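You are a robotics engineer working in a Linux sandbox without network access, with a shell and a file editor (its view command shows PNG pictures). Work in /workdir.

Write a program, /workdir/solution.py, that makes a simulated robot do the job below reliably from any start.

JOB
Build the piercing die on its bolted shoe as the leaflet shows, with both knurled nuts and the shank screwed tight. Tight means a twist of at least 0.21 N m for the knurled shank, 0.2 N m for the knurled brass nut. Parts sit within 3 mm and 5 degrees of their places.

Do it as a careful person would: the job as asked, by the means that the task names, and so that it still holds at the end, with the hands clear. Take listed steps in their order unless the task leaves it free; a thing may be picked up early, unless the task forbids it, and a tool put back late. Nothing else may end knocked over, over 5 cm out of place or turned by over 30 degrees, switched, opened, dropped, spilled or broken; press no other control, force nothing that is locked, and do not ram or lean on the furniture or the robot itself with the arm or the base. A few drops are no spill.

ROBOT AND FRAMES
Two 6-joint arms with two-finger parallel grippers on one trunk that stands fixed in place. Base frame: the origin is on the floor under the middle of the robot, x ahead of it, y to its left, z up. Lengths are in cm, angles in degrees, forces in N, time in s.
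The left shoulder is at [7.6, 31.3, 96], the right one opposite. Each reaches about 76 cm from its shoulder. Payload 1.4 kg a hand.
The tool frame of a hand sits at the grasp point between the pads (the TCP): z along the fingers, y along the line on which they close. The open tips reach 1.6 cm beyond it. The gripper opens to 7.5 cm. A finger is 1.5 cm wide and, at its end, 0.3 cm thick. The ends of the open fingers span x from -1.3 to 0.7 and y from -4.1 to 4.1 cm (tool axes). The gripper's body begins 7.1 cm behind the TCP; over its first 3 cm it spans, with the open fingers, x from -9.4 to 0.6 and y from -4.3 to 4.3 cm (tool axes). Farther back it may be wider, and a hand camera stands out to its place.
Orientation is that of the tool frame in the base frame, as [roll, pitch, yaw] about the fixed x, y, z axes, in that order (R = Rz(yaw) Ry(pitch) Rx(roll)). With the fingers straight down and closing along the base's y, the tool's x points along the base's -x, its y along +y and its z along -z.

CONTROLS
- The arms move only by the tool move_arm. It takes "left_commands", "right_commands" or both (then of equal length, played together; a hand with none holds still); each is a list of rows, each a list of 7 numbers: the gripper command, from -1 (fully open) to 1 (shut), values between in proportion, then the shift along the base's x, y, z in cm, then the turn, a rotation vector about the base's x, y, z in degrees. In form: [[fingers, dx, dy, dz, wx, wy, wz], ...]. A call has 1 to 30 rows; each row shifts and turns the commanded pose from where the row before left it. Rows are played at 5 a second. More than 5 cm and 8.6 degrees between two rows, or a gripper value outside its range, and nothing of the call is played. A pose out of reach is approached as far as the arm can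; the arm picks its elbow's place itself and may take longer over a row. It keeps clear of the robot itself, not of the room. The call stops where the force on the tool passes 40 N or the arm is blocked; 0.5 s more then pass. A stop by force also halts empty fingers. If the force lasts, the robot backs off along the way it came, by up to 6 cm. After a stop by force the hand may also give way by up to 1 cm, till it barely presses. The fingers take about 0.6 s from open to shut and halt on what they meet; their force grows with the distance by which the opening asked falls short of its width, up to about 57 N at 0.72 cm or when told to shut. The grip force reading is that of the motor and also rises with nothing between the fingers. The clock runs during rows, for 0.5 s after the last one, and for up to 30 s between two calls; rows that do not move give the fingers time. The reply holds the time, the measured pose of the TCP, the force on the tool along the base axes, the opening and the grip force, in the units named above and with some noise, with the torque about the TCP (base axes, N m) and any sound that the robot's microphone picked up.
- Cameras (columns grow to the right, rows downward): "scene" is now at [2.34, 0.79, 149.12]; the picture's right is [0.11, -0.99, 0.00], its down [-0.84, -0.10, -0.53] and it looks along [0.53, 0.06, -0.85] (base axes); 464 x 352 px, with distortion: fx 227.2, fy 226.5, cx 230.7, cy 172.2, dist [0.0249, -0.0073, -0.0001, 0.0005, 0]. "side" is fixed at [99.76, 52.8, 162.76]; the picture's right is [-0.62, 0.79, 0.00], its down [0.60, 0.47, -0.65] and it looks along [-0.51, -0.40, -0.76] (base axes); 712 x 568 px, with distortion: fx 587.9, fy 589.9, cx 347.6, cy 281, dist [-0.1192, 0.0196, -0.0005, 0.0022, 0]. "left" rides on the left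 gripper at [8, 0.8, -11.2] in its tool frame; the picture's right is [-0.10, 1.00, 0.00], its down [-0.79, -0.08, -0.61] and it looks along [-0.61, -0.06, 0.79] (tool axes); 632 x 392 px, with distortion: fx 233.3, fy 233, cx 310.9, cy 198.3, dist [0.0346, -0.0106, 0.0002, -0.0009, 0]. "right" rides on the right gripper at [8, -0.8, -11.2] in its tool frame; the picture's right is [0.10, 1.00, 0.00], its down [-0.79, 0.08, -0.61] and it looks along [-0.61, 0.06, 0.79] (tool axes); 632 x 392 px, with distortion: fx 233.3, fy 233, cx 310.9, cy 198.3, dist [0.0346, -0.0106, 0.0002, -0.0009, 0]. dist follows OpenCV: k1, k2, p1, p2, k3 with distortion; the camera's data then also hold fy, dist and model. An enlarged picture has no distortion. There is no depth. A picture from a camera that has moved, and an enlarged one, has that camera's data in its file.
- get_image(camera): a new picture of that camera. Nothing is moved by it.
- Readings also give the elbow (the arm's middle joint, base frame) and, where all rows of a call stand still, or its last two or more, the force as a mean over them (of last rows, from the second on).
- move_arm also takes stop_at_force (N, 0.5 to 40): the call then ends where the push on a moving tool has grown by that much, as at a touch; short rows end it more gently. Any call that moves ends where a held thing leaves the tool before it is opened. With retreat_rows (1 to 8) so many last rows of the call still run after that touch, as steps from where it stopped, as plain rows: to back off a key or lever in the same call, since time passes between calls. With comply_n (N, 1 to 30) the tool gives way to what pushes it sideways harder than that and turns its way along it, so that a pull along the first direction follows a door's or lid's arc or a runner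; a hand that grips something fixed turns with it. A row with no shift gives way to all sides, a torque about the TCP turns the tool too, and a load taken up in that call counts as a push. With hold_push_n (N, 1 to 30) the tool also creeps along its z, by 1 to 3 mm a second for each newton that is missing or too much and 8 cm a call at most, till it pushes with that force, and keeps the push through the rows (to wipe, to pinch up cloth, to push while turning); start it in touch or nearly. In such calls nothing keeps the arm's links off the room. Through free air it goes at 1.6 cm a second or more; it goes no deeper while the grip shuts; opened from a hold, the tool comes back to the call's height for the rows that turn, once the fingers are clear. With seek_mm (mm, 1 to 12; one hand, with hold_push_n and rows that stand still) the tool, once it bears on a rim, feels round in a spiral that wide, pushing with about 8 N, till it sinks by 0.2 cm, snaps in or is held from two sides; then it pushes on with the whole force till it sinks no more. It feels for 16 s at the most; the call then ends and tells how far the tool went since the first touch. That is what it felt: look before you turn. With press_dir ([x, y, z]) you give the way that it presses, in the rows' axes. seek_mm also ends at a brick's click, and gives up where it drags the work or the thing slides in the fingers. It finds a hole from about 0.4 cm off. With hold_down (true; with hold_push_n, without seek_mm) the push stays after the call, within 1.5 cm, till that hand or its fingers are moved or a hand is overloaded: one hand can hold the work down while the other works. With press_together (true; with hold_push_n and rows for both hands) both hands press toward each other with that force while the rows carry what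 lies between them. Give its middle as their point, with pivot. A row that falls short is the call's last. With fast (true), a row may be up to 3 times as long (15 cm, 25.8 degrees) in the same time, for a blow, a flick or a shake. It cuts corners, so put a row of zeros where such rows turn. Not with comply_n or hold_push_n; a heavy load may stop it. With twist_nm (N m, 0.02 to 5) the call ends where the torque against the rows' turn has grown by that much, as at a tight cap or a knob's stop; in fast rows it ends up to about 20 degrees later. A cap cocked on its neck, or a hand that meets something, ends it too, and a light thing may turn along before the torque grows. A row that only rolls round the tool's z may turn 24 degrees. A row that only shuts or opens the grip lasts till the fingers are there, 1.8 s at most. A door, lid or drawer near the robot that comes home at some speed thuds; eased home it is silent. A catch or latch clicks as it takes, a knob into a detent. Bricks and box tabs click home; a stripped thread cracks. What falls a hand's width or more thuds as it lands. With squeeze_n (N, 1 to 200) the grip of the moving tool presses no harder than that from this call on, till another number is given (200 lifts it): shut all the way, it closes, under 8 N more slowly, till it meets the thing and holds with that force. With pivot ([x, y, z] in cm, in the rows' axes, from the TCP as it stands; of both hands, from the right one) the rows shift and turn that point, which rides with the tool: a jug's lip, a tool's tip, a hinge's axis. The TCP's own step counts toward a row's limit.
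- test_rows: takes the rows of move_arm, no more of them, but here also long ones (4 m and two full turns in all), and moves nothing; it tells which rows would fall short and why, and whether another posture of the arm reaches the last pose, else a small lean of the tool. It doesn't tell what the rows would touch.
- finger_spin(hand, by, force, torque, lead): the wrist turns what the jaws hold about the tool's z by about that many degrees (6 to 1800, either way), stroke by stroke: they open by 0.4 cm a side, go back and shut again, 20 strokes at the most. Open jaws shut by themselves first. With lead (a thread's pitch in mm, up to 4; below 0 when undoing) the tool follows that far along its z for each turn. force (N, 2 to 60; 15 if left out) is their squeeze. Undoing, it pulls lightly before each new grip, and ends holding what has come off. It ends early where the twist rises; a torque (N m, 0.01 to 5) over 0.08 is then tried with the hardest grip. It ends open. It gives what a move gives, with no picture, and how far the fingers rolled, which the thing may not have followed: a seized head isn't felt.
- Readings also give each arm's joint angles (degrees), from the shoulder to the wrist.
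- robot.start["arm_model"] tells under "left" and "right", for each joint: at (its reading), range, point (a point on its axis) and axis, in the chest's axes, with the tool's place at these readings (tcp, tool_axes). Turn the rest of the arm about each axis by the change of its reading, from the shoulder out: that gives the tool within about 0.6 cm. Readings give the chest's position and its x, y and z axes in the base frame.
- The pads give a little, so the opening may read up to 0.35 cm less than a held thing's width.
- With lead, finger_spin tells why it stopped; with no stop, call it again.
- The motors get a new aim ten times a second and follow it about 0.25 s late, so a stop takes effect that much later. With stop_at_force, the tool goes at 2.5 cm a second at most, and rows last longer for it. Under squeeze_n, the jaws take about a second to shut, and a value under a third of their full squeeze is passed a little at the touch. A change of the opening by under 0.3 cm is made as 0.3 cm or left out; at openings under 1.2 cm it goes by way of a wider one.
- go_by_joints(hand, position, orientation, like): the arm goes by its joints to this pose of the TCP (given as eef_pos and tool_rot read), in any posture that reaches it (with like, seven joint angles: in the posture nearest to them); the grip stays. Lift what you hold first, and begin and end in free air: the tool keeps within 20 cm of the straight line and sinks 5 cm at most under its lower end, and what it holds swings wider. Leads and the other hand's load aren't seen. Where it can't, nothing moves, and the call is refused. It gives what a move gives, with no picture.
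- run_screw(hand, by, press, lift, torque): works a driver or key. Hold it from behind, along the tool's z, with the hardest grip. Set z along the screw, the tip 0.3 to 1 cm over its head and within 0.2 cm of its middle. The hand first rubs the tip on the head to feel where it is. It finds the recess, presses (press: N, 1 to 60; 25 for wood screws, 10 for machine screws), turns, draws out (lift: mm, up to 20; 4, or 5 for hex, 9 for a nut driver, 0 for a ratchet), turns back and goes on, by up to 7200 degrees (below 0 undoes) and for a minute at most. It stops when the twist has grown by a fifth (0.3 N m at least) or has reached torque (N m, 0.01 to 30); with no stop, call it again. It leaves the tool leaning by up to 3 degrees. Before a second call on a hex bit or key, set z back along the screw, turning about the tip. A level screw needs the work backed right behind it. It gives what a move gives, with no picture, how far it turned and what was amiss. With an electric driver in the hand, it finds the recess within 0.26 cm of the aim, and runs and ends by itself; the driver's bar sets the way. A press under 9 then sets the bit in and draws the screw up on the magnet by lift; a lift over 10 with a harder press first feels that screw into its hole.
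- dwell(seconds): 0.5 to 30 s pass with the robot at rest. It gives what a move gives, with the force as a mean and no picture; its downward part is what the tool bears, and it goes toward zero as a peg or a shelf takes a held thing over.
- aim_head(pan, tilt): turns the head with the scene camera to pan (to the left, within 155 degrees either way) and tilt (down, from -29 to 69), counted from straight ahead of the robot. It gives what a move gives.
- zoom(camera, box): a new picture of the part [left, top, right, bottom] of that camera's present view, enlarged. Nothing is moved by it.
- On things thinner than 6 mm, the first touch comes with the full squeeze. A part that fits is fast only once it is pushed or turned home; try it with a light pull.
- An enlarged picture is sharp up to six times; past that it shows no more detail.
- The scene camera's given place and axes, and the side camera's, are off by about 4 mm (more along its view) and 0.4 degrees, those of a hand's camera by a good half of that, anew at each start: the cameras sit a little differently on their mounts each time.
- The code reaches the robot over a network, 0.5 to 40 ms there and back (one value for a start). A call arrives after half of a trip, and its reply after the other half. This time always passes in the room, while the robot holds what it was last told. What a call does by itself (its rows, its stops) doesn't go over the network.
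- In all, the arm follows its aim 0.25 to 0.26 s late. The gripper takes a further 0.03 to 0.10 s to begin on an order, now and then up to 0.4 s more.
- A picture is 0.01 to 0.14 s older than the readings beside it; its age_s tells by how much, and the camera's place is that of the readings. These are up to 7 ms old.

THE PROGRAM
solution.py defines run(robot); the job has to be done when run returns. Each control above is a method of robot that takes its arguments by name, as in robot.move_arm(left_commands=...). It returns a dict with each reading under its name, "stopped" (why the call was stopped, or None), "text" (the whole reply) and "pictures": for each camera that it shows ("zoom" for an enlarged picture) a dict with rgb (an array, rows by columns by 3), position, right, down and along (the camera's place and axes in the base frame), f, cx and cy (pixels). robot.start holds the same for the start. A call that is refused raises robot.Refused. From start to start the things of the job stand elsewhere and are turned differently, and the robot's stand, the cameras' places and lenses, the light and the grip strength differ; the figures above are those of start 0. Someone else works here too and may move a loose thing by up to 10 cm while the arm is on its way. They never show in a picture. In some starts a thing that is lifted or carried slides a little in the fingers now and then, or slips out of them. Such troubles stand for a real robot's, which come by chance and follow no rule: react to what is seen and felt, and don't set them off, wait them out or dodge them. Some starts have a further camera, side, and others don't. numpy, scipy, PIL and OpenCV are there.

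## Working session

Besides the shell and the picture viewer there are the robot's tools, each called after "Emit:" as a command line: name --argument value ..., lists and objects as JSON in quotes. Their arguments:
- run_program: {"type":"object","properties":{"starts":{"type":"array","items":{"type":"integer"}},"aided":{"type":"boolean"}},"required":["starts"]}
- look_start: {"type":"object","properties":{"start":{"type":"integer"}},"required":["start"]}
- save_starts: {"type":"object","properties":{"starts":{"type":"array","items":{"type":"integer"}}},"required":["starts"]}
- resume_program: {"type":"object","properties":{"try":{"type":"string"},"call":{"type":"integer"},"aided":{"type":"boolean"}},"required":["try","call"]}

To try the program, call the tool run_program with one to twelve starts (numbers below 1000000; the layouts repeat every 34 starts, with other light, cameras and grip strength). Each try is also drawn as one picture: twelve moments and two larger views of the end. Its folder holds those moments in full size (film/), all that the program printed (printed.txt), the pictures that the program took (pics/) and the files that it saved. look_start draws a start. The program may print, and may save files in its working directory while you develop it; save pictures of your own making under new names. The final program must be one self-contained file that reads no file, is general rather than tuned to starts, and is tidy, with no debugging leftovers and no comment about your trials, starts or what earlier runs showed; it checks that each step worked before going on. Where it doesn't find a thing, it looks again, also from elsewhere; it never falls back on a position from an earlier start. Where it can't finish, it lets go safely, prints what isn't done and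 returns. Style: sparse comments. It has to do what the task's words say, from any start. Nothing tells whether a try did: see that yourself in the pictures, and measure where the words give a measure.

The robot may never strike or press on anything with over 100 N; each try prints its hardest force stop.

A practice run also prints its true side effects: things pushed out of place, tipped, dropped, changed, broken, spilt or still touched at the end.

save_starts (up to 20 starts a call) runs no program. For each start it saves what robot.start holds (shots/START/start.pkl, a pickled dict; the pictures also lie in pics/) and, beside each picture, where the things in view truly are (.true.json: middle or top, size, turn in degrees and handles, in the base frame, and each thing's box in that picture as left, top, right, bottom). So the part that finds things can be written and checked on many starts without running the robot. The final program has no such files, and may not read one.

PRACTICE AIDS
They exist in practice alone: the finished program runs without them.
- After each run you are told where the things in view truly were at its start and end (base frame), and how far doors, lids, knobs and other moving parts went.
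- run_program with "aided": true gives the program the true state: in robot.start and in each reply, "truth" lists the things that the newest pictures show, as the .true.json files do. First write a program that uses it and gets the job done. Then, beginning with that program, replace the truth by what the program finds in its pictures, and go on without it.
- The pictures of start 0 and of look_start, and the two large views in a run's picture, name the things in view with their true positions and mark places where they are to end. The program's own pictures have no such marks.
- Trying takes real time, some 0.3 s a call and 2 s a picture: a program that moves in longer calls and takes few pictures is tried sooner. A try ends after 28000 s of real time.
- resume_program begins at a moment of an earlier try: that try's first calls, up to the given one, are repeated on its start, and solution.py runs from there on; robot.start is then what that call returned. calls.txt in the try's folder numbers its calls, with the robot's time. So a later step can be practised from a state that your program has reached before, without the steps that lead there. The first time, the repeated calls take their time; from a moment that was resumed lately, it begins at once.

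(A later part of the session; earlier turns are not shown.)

```bash
cd /workdir && cat src/f_plan.py
```

```text
# ---------------------------------------------------------------- planning

MARGINS = (0, .2, .4, .6, 1., 1.6, 2.4)
TIGHTNESS = np.array([np.inf, 10, 5, 2.5, 1.3, .5, .15, 0])
EYE = np.array([8, 0, -11.2])
DETOUR = 3.5
STROKE_STEP, KNURL_TIP = 4, .45

# One carry: the part is taken at the pose `start`, with the tool at `grasp` in its frame, and brought to the pose `end`.
Carry = namedtuple('Carry', 'cost arm grasp start end final')


def spaced(a, b, step):
    return np.linspace(a, b, int((b - a) / step) + 2)


@lru_cache
def hand_cloud(opening):
    """Points on the hand, its camera and the wrist (tool frame), and the room that each should keep beneath it."""
    points = []
    for z in (1.6, 1.2, .6, -.2, -1.3, -2.3, -3.3, -4.2, -5, -5.8):
        xs = spaced(Finger.back(z) + .05, .6, .5 if z > 0 else 1.1)
        points += [(x, side * (opening / 2 + u), z) for x in xs for u in (0, Finger.thickness(z)) for side in (1, -1)]
    half = max(4.6, opening / 2 + 3.2)
    points += [(x, y, -6.1) for x in spaced(-9.8, 1, 1.4) for y in spaced(-half, half, 1.4)]
    points += [(x, y, -8.8) for x in (-9.8, 1) for y in spaced(-half, half, 1.4)]
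    points += [(x, y, z) for x, z in ((3, -12), (5, -11.5), (7, -10.3), (8.5, -10.3), (9.6, -11.5), (9.6, -13.5)) for y in (-2, 0, 2)]
    points += [(7.5 * np.cos(a) - 4.4, 7.5 * np.sin(a), z) for a in np.arange(0, 6.2, .4) for z in (-15, -22)]
    points = np.array(points)
    return points, .02 + .055 * (TIP - points[:, 2])


def placed(T, P):
    return P @ np.swapaxes(T[..., :3, :3], -1, -2) + T[..., None, :3, 3]


class Room:
    """Height maps of the things on the table, widened by each margin, and a side from which hands should come by choice."""

    def __init__(self, bodies, favour=np.zeros(3)):
        heights, self.favour = relief(bodies), favour
        (x0, x1), (y0, y1) = cells(np.array([[-10, -41], [16.8, 41]]))
        heights[x0:x1, y0:y1] = 92
        self.maps = [cv2.dilate(heights, disc(margin / CELL)) for margin in MARGINS]

    def gap(self, P, margin=-1):
        return P[..., 2] - self.maps[margin][cells(P)]

    def clearance(self, T, opening):
        """How many of the margins the hand keeps in each of the poses T."""
        cloud, sink = hand_cloud(round(opening, 1))
        kept = np.zeros(len(T), int)
        for first in range(0, len(T), 500):
            rows = np.arange(first, min(first + 500, len(T)))
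            P = placed(T[rows], cloud)
            at, z = np.ravel_multi_index(cells(P), CELLS), P[..., 2] - sink
            for k in reversed(range(len(MARGINS))):
                free = (z > self.maps[k].take(at)).all(1)
                kept[rows[free]] = k + 1
                rows, at, z = rows[~free], at[~free], z[~free]
        return kept

    def hidden(self, T, point):
        """The share of the way from a point to the hand's camera that is barred."""
        way = placed(T, EYE[None]) - point
        return (self.gap(point + np.linspace(.12, .8, 14)[:, None] * way, 1) < 0).mean(-1)


def upright_grasp(tip, tilt):
    """A hold from above on a part's axis, with the lowest corner of the fingers at a height."""
    cross, sine = np.clip(tilt / 45, -.3, .42), np.sin(np.radians(tilt))
    height = tip + max((.6 - cross) * sine, -(.55 + cross) * sine)
    return frame(height * Z) @ hinge(1, -tilt) @ DOWN @ frame((-cross, 0, -TIP))


def cross_grasp(shape, tilt):
    """A hold on a turned part that lies on its side."""
    grip = shape.grip
    height = max((grip.low + grip.high) / 2, grip.high - 1.3)
    bite = min(.5, apply(shape.lying, height * Z)[2] - .35)
    return frame(height * Z) @ hinge(1, -tilt) @ DOWN @ frame((.1 * bite, 0, bite - TIP))


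def grasps_of(shape, fallen):
    grasps = [upright_grasp(shape.grip.tip, tilt) for tilt in range(-30, 51, 5)]
    # The camera has to see past the block to the end of the shoe, and both ends of the holder.
    if shape is BLOCK:
        grasps = [shifted(G, -2 * X) for G in grasps]
    if shape is HOLDER:
        grasps = [hinge(2, yaw) @ G for yaw in range(45, 136, 15) for G in grasps]
    if fallen:
        grasps += [cross_grasp(shape, side * tilt) for tilt in range(35, 146, 5) for side in (1, -1)]
    cloud, sink = hand_cloud(round(shape.grip.width + 1.2, 1))
    body = Shape('', [Round([(0, shape.grip.width / 2), (shape.high[2], shape.grip.width / 2)])]) if shape.round else shape
    return np.array([G for G in grasps if (body.distance(apply(G, cloud)) > sink).all()])


def is_lying(pose):
    return abs(pose[2, 2]) < .6


def equivalents(shape, pose, rolls=(0,)):
    """The poses that look like this one and in which the fingers close level, or rolled by so much around a lying part."""
    if not shape.round:
        return pose @ hinge(2, np.array([0, 180]))
    if is_lying(pose):
        level = frame(pose[:3, 3], turn(Z * heading(pose[:3, 2])) @ turn(Y * angle(Z, pose[:3, 2])))
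        poses = level @ hinge(2, np.add.outer([0, 180], rolls).ravel())
    else:
        poses = frame(pose[:3, 3], None if pose[2, 2] > 0 else turn(180 * Y)) @ hinge(2, np.arange(0, 360, 12))
    if shape in REVERSIBLE:
        poses = np.concatenate([poses, poses @ frame(shape.high[2] * Z) @ hinge(1, 180)])
        poses = poses[poses[:, 2, 2] > -.6]
    return poses


def strain(arm, T, rise=0.0, bend=52):
    """How hard it is for an arm to take the poses T and to rise from them. It is unsteady with less than a certain bend."""
    low, high = arm.joints_for(T), arm.joints_for(shifted(T, rise * Z))
    left = np.minimum(slack(low), slack(high))
    return np.where(left > 0, 3 * np.maximum(1 - left / 10, 0) ** 2 + (np.maximum(bend - low[..., 2], 0) / 9) ** 2, np.inf)


class Station:
    """A place where a part is taken or set down, with the cost of each arm and grasp there."""

    def __init__(self, room, arms, grasps, poses, opening, rise=5, easy_tilt=30, bend=52, extra=0.0, sight=None):
        self.poses = poses
        T = poses[:, None] @ grasps
        tilt = np.degrees(np.arccos(np.clip(-T[..., 2, 2], -1, 1)))
        cost = np.where(tilt < 62, (tilt / easy_tilt) ** 2, np.inf) + (T[..., 2, 1] / .3) ** 2 + np.reshape(extra, (-1, 1))
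        cost = np.array([cost + norm(room.favour) - T[..., :3, 0] @ room.favour + strain(arm, T, rise, bend) for arm in arms])
        some = np.isfinite(cost).any(0)
        T = T[some]
        sight = T[:, None, :3, 3] + T[:, None, :3, 2] if sight is None else sight
        cost[:, some] += TIGHTNESS[room.clearance(T, min(opening, WIDEST))] + np.minimum(12 * room.hidden(shifted(T, 2 * Z), sight), 3)
        self.cost, self.best = cost.min(1), cost.argmin(1)

    def choice(self, other=0.0):
        """The least cost together with other costs, the numbers of its arm and grasp, and the part's pose."""
        total = self.cost + other
        k, g = np.unravel_index(total.argmin(), total.shape)
        return total[k, g], k, g, self.poses[self.best[k, g]]


def free_spots(room, corners, start):
    """Open places on the table: the best of each strip in front of the robot, and one near the part."""
    P = np.stack(np.meshgrid(np.arange(26, 48, 1.), np.arange(-50, 51, 1.), TABLE + .3), -1).reshape(-1, 3)
    reach = cv2.distanceTransform((room.maps[0] < TABLE + .1).astype(np.uint8), cv2.DIST_L2, 5)[cells(P)] * CELL
    reach = np.minimum(reach, [inland(corners, p) - 2 for p in P])
    merit = np.minimum(reach, 11) - .03 * abs(P[:, 0] - 38) - .01 * norm(P - start)
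    picks = [np.argmax(np.where(abs(P[:, 1] - y) <= 8, merit, -99)) for y in (-40, -24, -8, 8, 24, 40)]
    return [P[k] - .3 * Z for k in picks if reach[k] > 2.5]


def relay_stations(room, corners, arms, body, grasps, fallen):
    shape, stations, opening = body.shape, [], body.shape.grip.width + 1.2
    for spot in free_spots(room, corners, body.middle):
        rests = [shifted(rest, spot) for rest in ([flat(0, 0, 0, yaw) for yaw in range(0, 180, 15)] if not shape.round else [
            flat(0, 0, 0, yaw) @ shape.lying for yaw in range(0, 360, 30)] if fallen else [])]
        for rest in rests:
            P = apply(rest, shape.skin[:200])
            if room.maps[4][cells(P)].max() < TABLE + .1 and min(inland(corners, p) for p in P[:20]) > 3:
                stations.append(Station(room, arms, grasps, equivalents(shape, rest), opening))
        if shape.round:
            leans = [0] + ([8, -8, 16, -16] if fallen and shape is SHANK else [])
            poses = [equivalents(shape, frame(spot + Z * shape.high[0] * np.sin(np.radians(abs(lean))))) @ hinge(1, lean) for lean in leans]
            extra = np.repeat(np.square(leans) / 100, len(poses[0])) + 15 * (shape in UNSTEADY)
            stations.append(Station(room, arms, grasps, np.concatenate(poses), opening, extra=extra))
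    return stations


def start_station(room, arms, body, grasps):
    return Station(room, arms, grasps, equivalents(body.shape, body.pose, (0, -7, 7, -14, 14, -21, 21)), body.shape.grip.width + 1.2)


def plan_carry(room, corners, arms, body, goal=None, fallen=False):
    """The first carry of the cheapest way to bring a part to a goal station, or else to any open place."""
    fallen = body.shape.round and (fallen or body.axis[2] < .6)
    grasps = grasps_of(body.shape, fallen)
    start, end = start_station(room, arms, body, grasps), goal(grasps) if goal else None
    if np.isinf(start.cost.min()):
        return None

    def link(a, b, rest=0.0):
        cost, k, g, pose = a.choice(b.cost)
        return Carry(cost + rest, arms[k], grasps[g], pose, b.poses[b.best[k, g]], b is end)

    options = [link(start, end)] if end else []
    if not end or options[0].cost > start.cost.min() + end.cost.min() + DETOUR:
        relays = relay_stations(room, corners, arms, body, grasps, fallen)
        rests = np.array([DETOUR + link(relay, end).cost if end else 0.0 for relay in relays])
        if end and relays:
            costs = np.array([relay.cost.ravel() for relay in relays])
            hops = np.array([(costs + cost).min(1) for cost in costs]) + DETOUR
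            for _ in range(2):
                rests = np.minimum(rests, (hops + rests).min(1))
        options += [link(start, relay, rest) for relay, rest in zip(relays, rests)]
    best = min(options, key=lambda carry: carry.cost, default=None)
    if body.shape in UNSTEADY and not fallen and (not best or best.cost > 15):
        return plan_carry(room, corners, arms, body, goal, True)
    return best if best and np.isfinite(best.cost) else None


def pushed(body, point, way):
    """The poses through which a part slides while a point of it is pushed along a way."""
    poses, point, step, spread = [body.pose], apply(inv(body.pose), point), way / 6, body.shape.radius ** 2 / 3.5
    for _ in range(6):
        middle = apply(poses[-1], body.shape.middle)
        lever = (apply(poses[-1], point) - middle) * (1, 1, 0)
        shift = (spread * step + lever * (lever @ step)) / (spread + lever @ lever)
        poses.append(nudged(poses[-1], np.r_[shift, np.degrees(np.cross(lever, shift)) / spread], middle))
    return np.array(poses)


def finger_tip_poses(arm, point):
    """Poses with the tips of the shut fingers at a point."""
    toward = flat(*point, heading(point - base_of(arm.side)))
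    T = np.array([toward @ hinge(1, -lean) @ hinge(2, roll) @ DOWN @ frame(-TIP * Z) for lean in range(0, 46, 15) for roll in range(-90, 91, 45)])
    T[:, 2, 3] += point[2] - placed(T, hand_cloud(0)[0])[..., 2].min(1)
    return T


def plan_nudge(room, arms, points, out, top, marks):
    """The arm and the pose with which shut fingers stand just off an upright face, near one of some points, and see some marks."""
    options, hand = [], Body(hand_shape(0), np.eye(4))
    for arm in arms:
        for point in points:
            T = finger_tip_poses(arm, point)
            P = placed(T, hand_cloud(0)[0])
            T[:, :3, 3] += np.outer(.6 - np.where(P[..., 2] < top + .4, (P - point) @ out, 9).min(1), out)
            cost = strain(arm, T, 4, 58) + strain(arm, shifted(T, -2 * out)) + 10 * (1 + T[:, 2, 2]) + 2 * arm.parked
            cost += TIGHTNESS[room.clearance(T, 0)] + TIGHTNESS[room.clearance(shifted(T, 2 * Z - .8 * out), 0)]
            cost += [12 * np.mean(~arm.lens.inside(arm.lens.project(M)) | hand.hides(M, arm.lens.eye, .1)) for M in placed(inv(T), marks)]
            options.append((cost.min() + .3 * norm(point - points[0]), arm, T[cost.argmin()]))
    best = min(options, key=lambda option: option[0])
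    return best[1:] if np.isfinite(best[0]) else None


def plan_shove(room, full_room, corners, arms, body):
    """The arm, and the first and last pose of its shut fingers, that push a part to where it is easiest to take."""
    P, grasps, options = body.points(), grasps_of(body.shape, body.axis[2] < .6), []
    floor = P[:, 2].min()
    for way in hinge(2, np.arange(0, 360, 30))[:, :3, 0]:
        aside = (P - body.middle) @ np.cross(Z, way)
        for share in (0,) if body.shape.round and not is_lying(body.pose) else (-.65, 0, .65):
            row = P[abs(aside - share * aside.max()) < .4]
            point = row[(row @ way).argmin()] * (1, 1, 0) + floor * Z
            for length in (3.5, 6):
                slid = pushed(body, point, way * length)
                swept = placed(slid, body.shape.skin[:100]).reshape(-1, 3)
                crowded = np.mean(room.maps[0][cells(swept)] > floor + .3)
                if crowded > .03 or min(inland(corners, p) for p in swept[-20:]) < 2:
                    continue
                after = min(start_station(room, arms, Body(body.shape, slid[-1]), grasps).cost.min(), 20 + nearness(arms, slid[-1]))
                for arm in arms:
                    T = finger_tip_poses(arm, point + .3 * Z)
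                    first = np.concatenate([shifted(T, -way * back) for back in (1.3, 2.2)])
                    last = np.tile(shifted(T, way * (length - .7)), (2, 1, 1))
                    cost = strain(arm, first, 3) + strain(arm, last, 3) + 4 * (1 + first[:, 2, 2])
                    if np.isfinite(cost).any():
                        cost += TIGHTNESS[full_room.clearance(first, 0)] + TIGHTNESS[room.clearance(last, 0)]
                        cost += TIGHTNESS[room.clearance((first + last) / 2, 0)]
                        options.append((cost.min() + after + 200 * crowded + .1 * length, arm, first[cost.argmin()], last[cost.argmin()]))
    best = min(options, key=lambda option: option[0], default=[np.inf])
    return best[1:] if np.isfinite(best[0]) else None


def nearness(arms, pose):
    return min(abs(norm((pose[:3, 3] - base_of(arm.side))[:2]) - 40) for arm in arms)


def lifted(arm, q, level, inward=0.0):
    """The joints with the tool raised to a level: straight up as far as they reach, then by the shoulder."""
    T = arm.pose_at(q)
    out = (T[:3, 3] - base_of(arm.side)) * (1, 1, 0)
    way = Z * max(level - T[2, 3], 0) - unit(out) * np.clip(norm(out) - 35, 0, inward)
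    for step in arm.joints_for(np.array([shifted(T, way * share) for share in np.linspace(.1, 1, 10)])):
        if slack(step) < min(slack(q), 0) - .5:
            break
        q = step
    return q - np.eye(6)[1] * np.degrees(max(level - arm.pose_at(q)[2, 3], 0) / norm(out))


def route(room, arm, goal, opening):
    """Corners in joint space of the lowest way to a goal on which the hand and its load stay well clear."""
    cloud, sink = hand_cloud(round(opening, 1))
    if arm.held:
        load = apply(arm.in_hand, arm.held.shape.skin[:200])
        cloud, sink = np.vstack([cloud, load]), np.r_[sink, np.zeros(len(load))]
    options = []
    lowest = min(arm.pose[2, 3], arm.pose_at(goal)[2, 3])
    for inward in (0, 10):
        for level in np.arange(lowest, 109, 2.):
            corners = [arm.q, lifted(arm, arm.q, level, inward), lifted(arm, goal, level, inward), goal]
            across = np.linspace(*corners[1:3], int(abs(corners[2] - corners[1]).max() / 2.5) + 2)
            ends = np.vstack([np.linspace(*corners[:2], 5), np.linspace(*corners[2:], 5)])
            lack = max(2 - (room.gap(placed(arm.pose_at(across), cloud)) - sink).min(), 0)
            lack += max(-(room.gap(placed(arm.pose_at(ends), cloud), 2) - sink).min(), 0)
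            options.append((round(lack, 1), len(options), corners))
            if lack == 0:
                return corners
    return min(options)[2]


def seat_station(room, arms, seat, pose, grasps):
    poses = equivalents(seat.shape, shifted(pose, seat.drop * Z))
    rise = seat.entry - seat.z - seat.drop + 2
    station = Station(room, arms, grasps, poses, seat.shape.grip.width + .7, rise, 24, 64, sight=pose[:3, 3] + Z * (seat.entry - seat.z + .5))
    # The foot of a long part is hidden from a camera right above it.
    slant = np.degrees(np.arccos(unit(placed(grasps, EYE[None])[:, 0])[:, 2]))
    station.cost += (np.maximum(20 - slant, 0) / 5) ** 2 * (seat.shape in (PILLAR, PUNCH))
    return station


def viewpoints(room, arm, point, distances, slant=38):
    """Joints from which a hand's camera looks at a point, so many degrees off the fingers' way: one for each of three sides."""
    found, sight = [], turn(-Y * slant) @ Z
    for spin in np.array([-55, 0, 55]) * arm.side:
        poses = np.array([flat(*point, heading(point - base_of(arm.side)) + spin) @ hinge(1, -tilt) @ DOWN @ frame(-EYE - far * sight)
                          for far in distances for tilt in (-10, 0, 10, 20, 30)])
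        joints = arm.joints_for(poses)
        fine = (slack(joints) > 5) & (poses[:, 2, 3] > TABLE + 11) & (room.clearance(shifted(poses, -3 * Z), WIDEST) > 6)
        found += list(joints[fine][:1])
    return found


def stroke_poses(room, arm, place, opening):
    """The best clockwise run of tool poses around an upright part, with its merit."""
    options = []
    for tilt in range(15, 46, 5):
        yaws = heading(place - base_of(arm.side)) + np.arange(120, -121, -STROKE_STEP)
        poses = frame(place) @ hinge(2, yaws) @ upright_grasp(KNURL_TIP, tilt)
        joints = arm.joints_for(poses)
        fine = (slack(joints) > 1) & (room.clearance(poses, opening) > 0)
        for bend in (55, 45, 35):
            run = max(np.split(np.arange(len(fine)), np.flatnonzero(~fine | (joints[:, 2] < bend))), key=len)[1:]
            options.append((len(run) - tilt / 4 + .8 * bend - 99 * (len(run) < 12), poses[run]))
    return max(options, key=lambda option: option[0])
```

Emit:
run_program --starts '[19,3,4,9]'

```text
start 19: the program ran to its end; ended at 1171 s after 823 calls; force stops 0; side effects: none; picture: runs/019_start19/film.png
truly, at the start (base frame, cm): black die block middle [36.3, 22.0, 74.8], turned -71.0 degrees; yellow stripper plate middle [44.4, 35.7, 74.4], turned -92.0 degrees; short locating pin middle [52.8, 14.3, 75.0], turned -83.0 degrees; red punch holder middle [70.2, -47.6, 76.2], turned -42.0 degrees; black backing disc middle [33.5, -44.2, 74.4], turned 83.0 degrees; guide pillar middle [57.0, 39.0, 80.0], turned -90.0 degrees; steel die button middle [67.7, 28.9, 74.8], turned 100.0 degrees; green spacer middle [56.9, 48.0, 74.5], turned -91.0 degrees; blue die spring middle [60.3, -4.1, 76.6], turned -77.0 degrees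; brass guide bush middle [37.1, -6.6, 75.2], turned 74.0 degrees; piercing punch middle [57.0, 29.5, 77.2], turned -90.0 degrees; guide pillar middle [57.0, 34.0, 80.0], turned -90.0 degrees; steel die button middle [32.6, 3.3, 74.8], turned -75.0 degrees; green spacer middle [37.9, 2.7, 74.5], turned -146.0 degrees; blue die spring middle [32.1, -18.6, 76.6], turned -33.0 degrees; brass guide bush middle [50.5, -43.5, 75.2], turned 23.0 degrees
truly, at the end (base frame, cm): black die block middle [49.9, 0.0, 77.2], turned -90.0 degrees; yellow stripper plate middle [50.0, 0.1, 79.4], turned -91.0 degrees; short locating pin middle [50.0, 0.0, 77.8], turned -146.0 degrees; red punch holder middle [50.0, 0.0, 84.6], turned -90.0 degrees; black backing disc middle [50.1, 0.1, 85.0], turned 88.0 degrees; guide pillar middle [50.0, 8.5, 79.8], turned -116.0 degrees; steel die button middle [50.0, 1.6, 77.2], turned -19.0 degrees; green spacer middle [50.0, 4.0, 78.5], turned -151.0 degrees; blue die spring middle [50.1, 8.5, 79.0], turned -4.0 degrees; brass guide bush middle [49.9, -8.5, 82.8], turned -33.0 degrees; piercing punch middle [50.0, 1.7, 81.9], turned -102.0 degrees; guide pillar middle [50.0, -8.5, 79.8], turned 167.0 degrees; steel die button middle [50.0, -1.6, 77.2], turned -36.0 degrees; green spacer middle [50.0, -3.9, 78.5], turned 35.0 degrees; blue die spring middle [49.9, -8.5, 79.0], turned -106.0 degrees; brass guide bush middle [50.1, 8.5, 82.8], turned 54.0 degrees

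start 3: the program ran to its end; ended at 1060 s after 744 calls; force stops 0; side effects: none; picture: runs/019_start3/film.png
truly, at the start (base frame, cm): black die block middle [59.0, 40.6, 74.8], turned -155.0 degrees; yellow stripper plate middle [43.9, 37.3, 74.4], turned -4.0 degrees; short locating pin middle [54.9, 6.0, 74.6], turned -65.0 degrees; red punch holder middle [30.9, -34.1, 76.2], turned -88.0 degrees; black backing disc middle [29.4, 1.2, 74.4], turned -12.0 degrees; guide pillar middle [51.0, 29.6, 80.0], turned -89.0 degrees; steel die button middle [35.4, 8.5, 74.8], turned -90.0 degrees; green spacer middle [29.1, 8.2, 74.5], turned -36.0 degrees; blue die spring middle [55.9, -38.4, 76.6], turned -146.0 degrees; brass guide bush middle [65.3, -34.8, 75.2], turned -178.0 degrees; piercing punch middle [51.2, 20.1, 77.2], turned -89.0 degrees; guide pillar middle [51.1, 24.6, 80.0], turned -89.0 degrees; steel die button middle [54.9, -4.9, 74.8], turned 115.0 degrees; green spacer middle [59.3, 28.1, 74.5], turned -102.0 degrees; blue die spring middle [41.6, -42.2, 76.6], turned 142.0 degrees; brass guide bush middle [49.1, -46.8, 75.2], turned 64.0 degrees
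truly, at the end (base frame, cm): black die block middle [45.0, -5.0, 77.2], turned 90.0 degrees; yellow stripper plate middle [45.0, -4.9, 79.4], turned -90.0 degrees; short locating pin middle [45.0, -5.0, 77.8], turned 74.0 degrees; red punch holder middle [45.0, -5.1, 84.6], turned 89.0 degrees; black backing disc middle [45.1, -5.0, 85.0], turned -53.0 degrees; guide pillar middle [44.9, -13.5, 79.8], turned 139.0 degrees; steel die button middle [45.0, -6.5, 77.2], turned -125.0 degrees; green spacer middle [45.0, -9.0, 78.5], turned -12.0 degrees; blue die spring middle [45.1, 3.5, 79.0], turned -98.0 degrees; brass guide bush middle [45.2, 3.5, 82.8], turned -177.0 degrees; piercing punch middle [45.1, -3.4, 81.9], turned -180.0 degrees; guide pillar middle [45.1, 3.5, 79.8], turned -101.0 degrees; steel die button middle [45.0, -3.4, 77.2], turned -155.0 degrees; green spacer middle [45.1, -1.0, 78.5], turned -53.0 degrees; blue die spring middle [44.9, -13.6, 79.0], turned -110.0 degrees; brass guide bush middle [44.9, -13.6, 82.8], turned 69.0 degrees

start 4: the program ran to its end; ended at 1267 s after 989 calls; force stops 0; side effects: none; picture: runs/019_start4/film.png
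truly, at the start (base frame, cm): black die block middle [33.5, 0.0, 74.8], turned -128.0 degrees; yellow stripper plate middle [34.6, 39.0, 74.4], turned -69.0 degrees; short locating pin middle [34.3, 34.9, 75.8], turned 43.0 degrees; red punch holder middle [39.2, -31.7, 76.2], turned -94.0 degrees; black backing disc middle [41.4, -49.4, 74.4], turned -166.0 degrees; guide pillar middle [59.7, 43.4, 80.0], turned -89.0 degrees; steel die button middle [42.8, -4.6, 74.8], turned -25.0 degrees; green spacer middle [31.3, 16.6, 74.5], turned -142.0 degrees; blue die spring middle [60.9, -8.9, 76.6], turned 108.0 degrees; brass guide bush middle [44.5, -16.5, 75.2], turned 164.0 degrees; piercing punch middle [59.9, 33.9, 77.2], turned -89.0 degrees; guide pillar middle [59.8, 38.4, 80.0], turned -89.0 degrees; steel die button middle [42.2, 24.9, 74.8], turned 172.0 degrees; green spacer middle [70.6, 31.1, 74.5], turned -131.0 degrees; blue die spring middle [67.3, -37.7, 76.6], turned -178.0 degrees; brass guide bush middle [46.3, -38.6, 75.2], turned 77.0 degrees
truly, at the end (base frame, cm): black die block middle [50.0, 0.0, 77.2], turned -90.0 degrees; yellow stripper plate middle [50.0, 0.0, 79.4], turned -91.0 degrees; short locating pin middle [50.0, 0.0, 77.8], turned 35.0 degrees; red punch holder middle [50.0, 0.0, 84.6], turned -90.0 degrees; black backing disc middle [50.0, 0.0, 85.0], turned -53.0 degrees; guide pillar middle [50.0, 8.5, 79.8], turned -101.0 degrees; steel die button middle [50.0, -1.6, 77.2], turned 47.0 degrees; green spacer middle [50.0, -4.0, 78.5], turned -177.0 degrees; blue die spring middle [49.9, -8.5, 79.0], turned 155.0 degrees; brass guide bush middle [50.1, 8.5, 82.8], turned -150.0 degrees; piercing punch middle [50.0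, 1.6, 81.9], turned -169.0 degrees; guide pillar middle [50.0, -8.5, 79.8], turned 172.0 degrees; steel die button middle [50.0, 1.6, 77.2], turned 97.0 degrees; green spacer middle [50.0, 4.0, 78.5], turned 157.0 degrees; blue die spring middle [50.1, 8.5, 79.0], turned -94.0 degrees; brass guide bush middle [49.9, -8.6, 82.8], turned -8.0 degrees

start 9: the program ran to its end; ended at 1748 s after 1352 calls; force stops 5, the hardest at 40 N; side effects: none; picture: runs/019_start9/film.png
truly, at the start (base frame, cm): black die block middle [44.6, 23.2, 74.8], turned 173.0 degrees; yellow stripper plate middle [44.6, 41.9, 74.4], turned 46.0 degrees; short locating pin middle [52.6, 39.3, 75.0], turned 155.0 degrees; red punch holder middle [41.2, -22.6, 76.2], turned -56.0 degrees; black backing disc middle [37.5, -39.8, 74.4], turned -151.0 degrees; guide pillar middle [65.2, 32.1, 80.0], turned -93.0 degrees; steel die button middle [39.1, 0.8, 74.8], turned -131.0 degrees; green spacer middle [64.2, 8.4, 74.5], turned -8.0 degrees; blue die spring middle [45.7, -42.4, 76.6], turned -35.0 degrees; brass guide bush middle [55.2, -45.5, 75.2], turned 125.0 degrees; piercing punch middle [64.7, 22.6, 77.2], turned -93.0 degrees; guide pillar middle [64.9, 27.1, 80.0], turned -93.0 degrees; steel die button middle [50.8, 30.3, 74.8], turned 83.0 degrees; green spacer middle [51.0, 14.8, 74.5], turned 36.0 degrees; blue die spring middle [62.6, -21.6, 76.6], turned 44.0 degrees; brass guide bush middle [54.2, -37.1, 75.2], turned -162.0 degrees
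truly, at the end (base frame, cm): black die block middle [55.0, -4.9, 77.2], turned -90.0 degrees; yellow stripper plate middle [55.0, -5.0, 79.4], turned 89.0 degrees; short locating pin middle [55.0, -5.0, 77.8], turned 128.0 degrees; red punch holder middle [55.0, -4.9, 84.6], turned -90.0 degrees; black backing disc middle [55.1, -4.8, 85.0], turned -35.0 degrees; guide pillar middle [55.0, 3.6, 79.8], turned -142.0 degrees; steel die button middle [55.0, -6.6, 77.2], turned -58.0 degrees; green spacer middle [55.1, -1.0, 78.5], turned -81.0 degrees; blue die spring middle [54.9, -13.4, 79.0], turned -142.0 degrees; brass guide bush middle [55.0, -13.4, 82.8], turned 177.0 degrees; piercing punch middle [55.1, -6.5, 81.9], turned -175.0 degrees; guide pillar middle [55.0, -13.4, 79.8], turned -140.0 degrees; steel die button middle [55.0, -3.4, 77.2], turned 166.0 degrees; green spacer middle [55.0, -8.9, 78.5], turned 71.0 degrees; blue die spring middle [55.1, 3.6, 79.0], turned 79.0 degrees; brass guide bush middle [55.1, 3.6, 82.8], turned -114.0 degrees
```

```bash
cd /workdir && cp -r src /tmp/src_019; for s in 19 3 4 9; do echo == $s; grep "Trying\|Stopped\|Not done\|is built\|HOLDER off\|>>" runs/019_start$s/log.txt | cut -c1-260; grep "stroke.*firm" runs/019_start$s/log.txt | awk '{printf "%s/%s:%s ",$4,$5,$8}'; echo; done
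```

```text
== 19
346 527    >> move_arm stopped in row 6 (left hand): the held thing left the tool; the commanded pose is now the measured one | left joints allow a turn about the tool's z of: [150.0, -80.0] / stopped in row 6 (left hand): the held thing left the tool; the com
Trying again: the holder is not where it was
610 838   HOLDER off [-0.17 -0.07  0.14]
786 1105   HOLDER off [-0.28  0.29 -0.01]
802 1134   HOLDER off [-0.25  0.03 -0.  ]
822 1164   HOLDER off [-0.04 -0.03  0.01]
The die is built, with both nuts and the shank tight.
11/0:0.05 11/10:0.03 11/20:0.19 11/30:0.44 11/40:0.34 11/50:0.43 10/0:0.10 10/10:0.11 10/20:0.04 10/30:0.10 10/40:0.30 10/50:0.40 11/0:0.26 11/10:-9.00 12/0:0.19 12/10:0.43 16/0:0.03 16/10:0.03 16/20:0.02 17/0:0.03 17/10:0.08 17/20:0.04 18/0:0.30 18/10:0.36 18/20:0.49 19/0:0.29 19/10:0.32 
== 3
371 539    >> move_arm stopped in row 6 (right hand): the held thing left the tool; the commanded pose is now the measured one | right joints allow a turn about the tool's z of: [150.0, -90.0] / stopped in row 6 (right hand): the held thing left the tool; the 
377 549    >> move_arm stopped in row 6 (right hand): the held thing left the tool; the commanded pose is now the measured one | right joints allow a turn about the tool's z of: [150.0, -90.0] / stopped in row 6 (right hand): the held thing left the tool; the 
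382 558    >> move_arm stopped in row 6 (right hand): the held thing left the tool; the commanded pose is now the measured one | right joints allow a turn about the tool's z of: [150.0, -90.0] / stopped in row 6 (right hand): the held thing left the tool; the 
522 742    >> move_arm stopped in row 4 (right hand): the held thing left the tool; the commanded pose is now the measured one | right joints allow a turn about the tool's z of: [90.0, -160.0] / stopped in row 4 (right hand): the held thing left the tool; the 
Trying again: the holder slipped out of the fingers
715 1016    >> move_arm stopped in row 6 (right hand): the held thing left the tool; the commanded pose is now the measured one | right joints allow a turn about the tool's z of: [150.0, -80.0] / stopped in row 6 (right hand): the held thing left the tool; the
724 1032   HOLDER off [-0.31  0.38 -0.1 ]
743 1054   HOLDER off [-0.11  0.06 -0.09]
The die is built, with both nuts and the shank tight.
10/0:0.11 10/10:0.08 10/20:0.04 10/30:0.34 10/40:0.53 10/50:0.24 11/0:0.39 10/0:0.05 10/10:0.08 10/20:0.03 10/30:-0.01 10/40:0.31 10/50:0.52 11/0:0.34 11/10:-9.00 12/0:0.30 12/10:-9.00 13/0:0.29 13/10:-9.00 14/0:0.32 10/0:0.07 10/10:0.12 10/20:0.04 10/30:0.30 10/40:0.85 10/50:0.28 11/0:0.35 11/10:-9.00 12/0:0.49 
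== 4
285 310    >> move_arm stopped in row 4 (right hand): the held thing left the tool; the commanded pose is now the measured one | right joints allow a turn about the tool's z of: [50.0, -20.0] / stopped in row 4 (right hand): the held thing left the tool; the c
Trying again: the nut slipped out of the fingers
405 465    >> move_arm stopped in row 5 (right hand): the held thing left the tool; the commanded pose is now the measured one | right joints allow a turn about the tool's z of: [110.0, -130.0] / stopped in row 5 (right hand): the held thing left the tool; the
423 488    >> move_arm stopped in row 4 (right hand): the held thing left the tool; the commanded pose is now the measured one | right joints allow a turn about the tool's z of: [130.0, -100.0] / stopped in row 4 (right hand): the held thing left the tool; the
Trying again: the nut slipped out of the fingers
752 915   HOLDER off [-0.22 -0.2  -0.01]
765 933   HOLDER off [ 0.01 -0.2  -0.01]
780 951   HOLDER off [-0.02  0.   -0.  ]
954 1191   HOLDER off [-0.29  0.3   0.03]
972 1228   HOLDER off [-0.25  0.02  0.06]
988 1260   HOLDER off [0.01 0.   0.06]
The die is built, with both nuts and the shank tight.
14/0:0.18 14/10:0.16 14/20:0.13 14/30:0.10 15/0:0.09 15/10:0.05 15/20:0.03 15/30:0.13 16/0:0.46 16/10:-9.00 17/0:0.27 17/10:0.59 14/0:0.04 14/10:0.07 14/20:0.13 14/30:0.02 15/0:-0.01 15/10:0.03 15/20:0.10 15/30:0.04 16/0:0.14 16/10:0.23 16/20:0.55 16/30:0.36 17/0:0.28 17/10:0.24 17/20:0.52 16/0:0.02 16/10:0.06 16/20:0.26 17/0:-0.02 17/10:0.08 17/20:0.07 18/0:0.58 18/10:0.57 
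== 9
493 694    >> move_arm stopped in row 7 (right hand): the held thing left the tool; the commanded pose is now the measured one | right joints allow a turn about the tool's z of: [130.0, -100.0] / stopped in row 7 (right hand): the held thing left the tool; the
555 791    >> move_arm stopped in row 3 (right hand): the arm was blocked (hand on something outside); the commanded pose is now the measured one | right joints allow a turn about the tool's z of: [180.0, -60.0] / stops so far: 1 / stopped in row 3 (right hand
568 812    >> move_arm stopped in row 7 (right hand): the force on the tool passed its limit at 40 N (the readings are from after the stop); the commanded pose is now the measured one | right joints allow a turn about the tool's z of: [170.0, -70.0] / stops so
572 818    >> move_arm stopped in row 9 (right hand): the arm was blocked (hand on something outside); the commanded pose is now the measured one | right joints allow a turn about the tool's z of: [140.0, -100.0] / stops so far: 3, the hardest at 40 N / stoppe
574 822    >> move_arm stopped in row 3 (right hand): the arm was blocked (hand on something outside); the commanded pose is now the measured one | right joints allow a turn about the tool's z of: [180.0, -60.0] / stops so far: 4, the hardest at 40 N / stopped
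576 827    >> move_arm stopped in row 9 (right hand): the arm was blocked (hand on something outside); the commanded pose is now the measured one | right joints allow a turn about the tool's z of: [130.0, -100.0] / stops so far: 5, the hardest at 40 N / stoppe
579 832    >> move_arm stopped in row 3 (right hand): the arm was blocked (hand on something outside); the commanded pose is now the measured one | right joints allow a turn about the tool's z of: [180.0, -60.0] / stops so far: 6, the hardest at 40 N / stopped
581 836    >> move_arm stopped in row 9 (right hand): the arm was blocked (hand on something outside); the commanded pose is now the measured one | right joints allow a turn about the tool's z of: [130.0, -100.0] / stops so far: 7, the hardest at 40 N / stoppe
589 849    >> move_arm stopped in row 3 (right hand): the force on the tool passed its limit at 40 N (the readings are from after the stop); the commanded pose is now the measured one | right joints allow a turn about the tool's z of: [180.0, -60.0] / stops so
599 867    >> move_arm stopped in row 3 (right hand): the force on the tool passed its limit at 40 N (the readings are from after the stop); the commanded pose is now the measured one | right joints allow a turn about the tool's z of: [180.0, -60.0] / stops so
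612 889    >> move_arm stopped in row 6 (right hand): the force on the tool passed its limit at 40 N (the readings are from after the stop); the commanded pose is now the measured one | right joints allow a turn about the tool's z of: [170.0, -60.0] / stops so
629 914    >> move_arm stopped in row 3 (right hand): the force on the tool passed its limit at 40 N (the readings are from after the stop); the commanded pose is now the measured one | right joints allow a turn about the tool's z of: [180.0, -60.0] / stops so
Trying again: the nut did not get tight
Trying again: the pillar did not go in
1315 1683   HOLDER off [-0.2   0.24 -0.12]
1333 1712   HOLDER off [-0.16  0.04 -0.1 ]
1351 1743   HOLDER off [ 0.04  0.04 -0.1 ]
The die is built, with both nuts and the shank tight.
15/0:0.09 15/10:0.12 15/20:0.04 16/0:0.10 16/10:0.12 16/20:0.06 17/0:0.08 17/10:0.13 17/20:0.23 18/0:0.40 18/10:0.51 17/0:0.05 17/10:0.07 17/20:0.00 18/0:0.01 18/10:0.02 18/20:-0.03 19/0:0.02 19/10:0.03 19/20:0.00 20/0:-0.03 20/10:0.38 20/20:0.32 21/0:-9.00 22/0:-0.24 23/0:-0.23 24/0:-0.16 25/0:-0.15 26/0:0.10 27/0:0.15 28/0:0.26 29/0:0.39 30/0:0.38 31/0:0.46 32/0:0.49 33/0:0.55 34/0:0.32 35/0:1.23 36/0:1.57 37/0:-9.00 38/0:-9.00 39/0:-9.00 40/0:1.31 41/0:0.49 42/0:1.22 43/0:0.54 44/0:1.24 45/0:1.58 46/0:1.00 47/0:1.31 48/0:1.54 49/0:0.42 50/0:1.16 1/0:0.49 1/10:0.55 19/0:0.05 19/10:0.07 19/20:0.52 20/0:0.17 20/10:0.55 
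```

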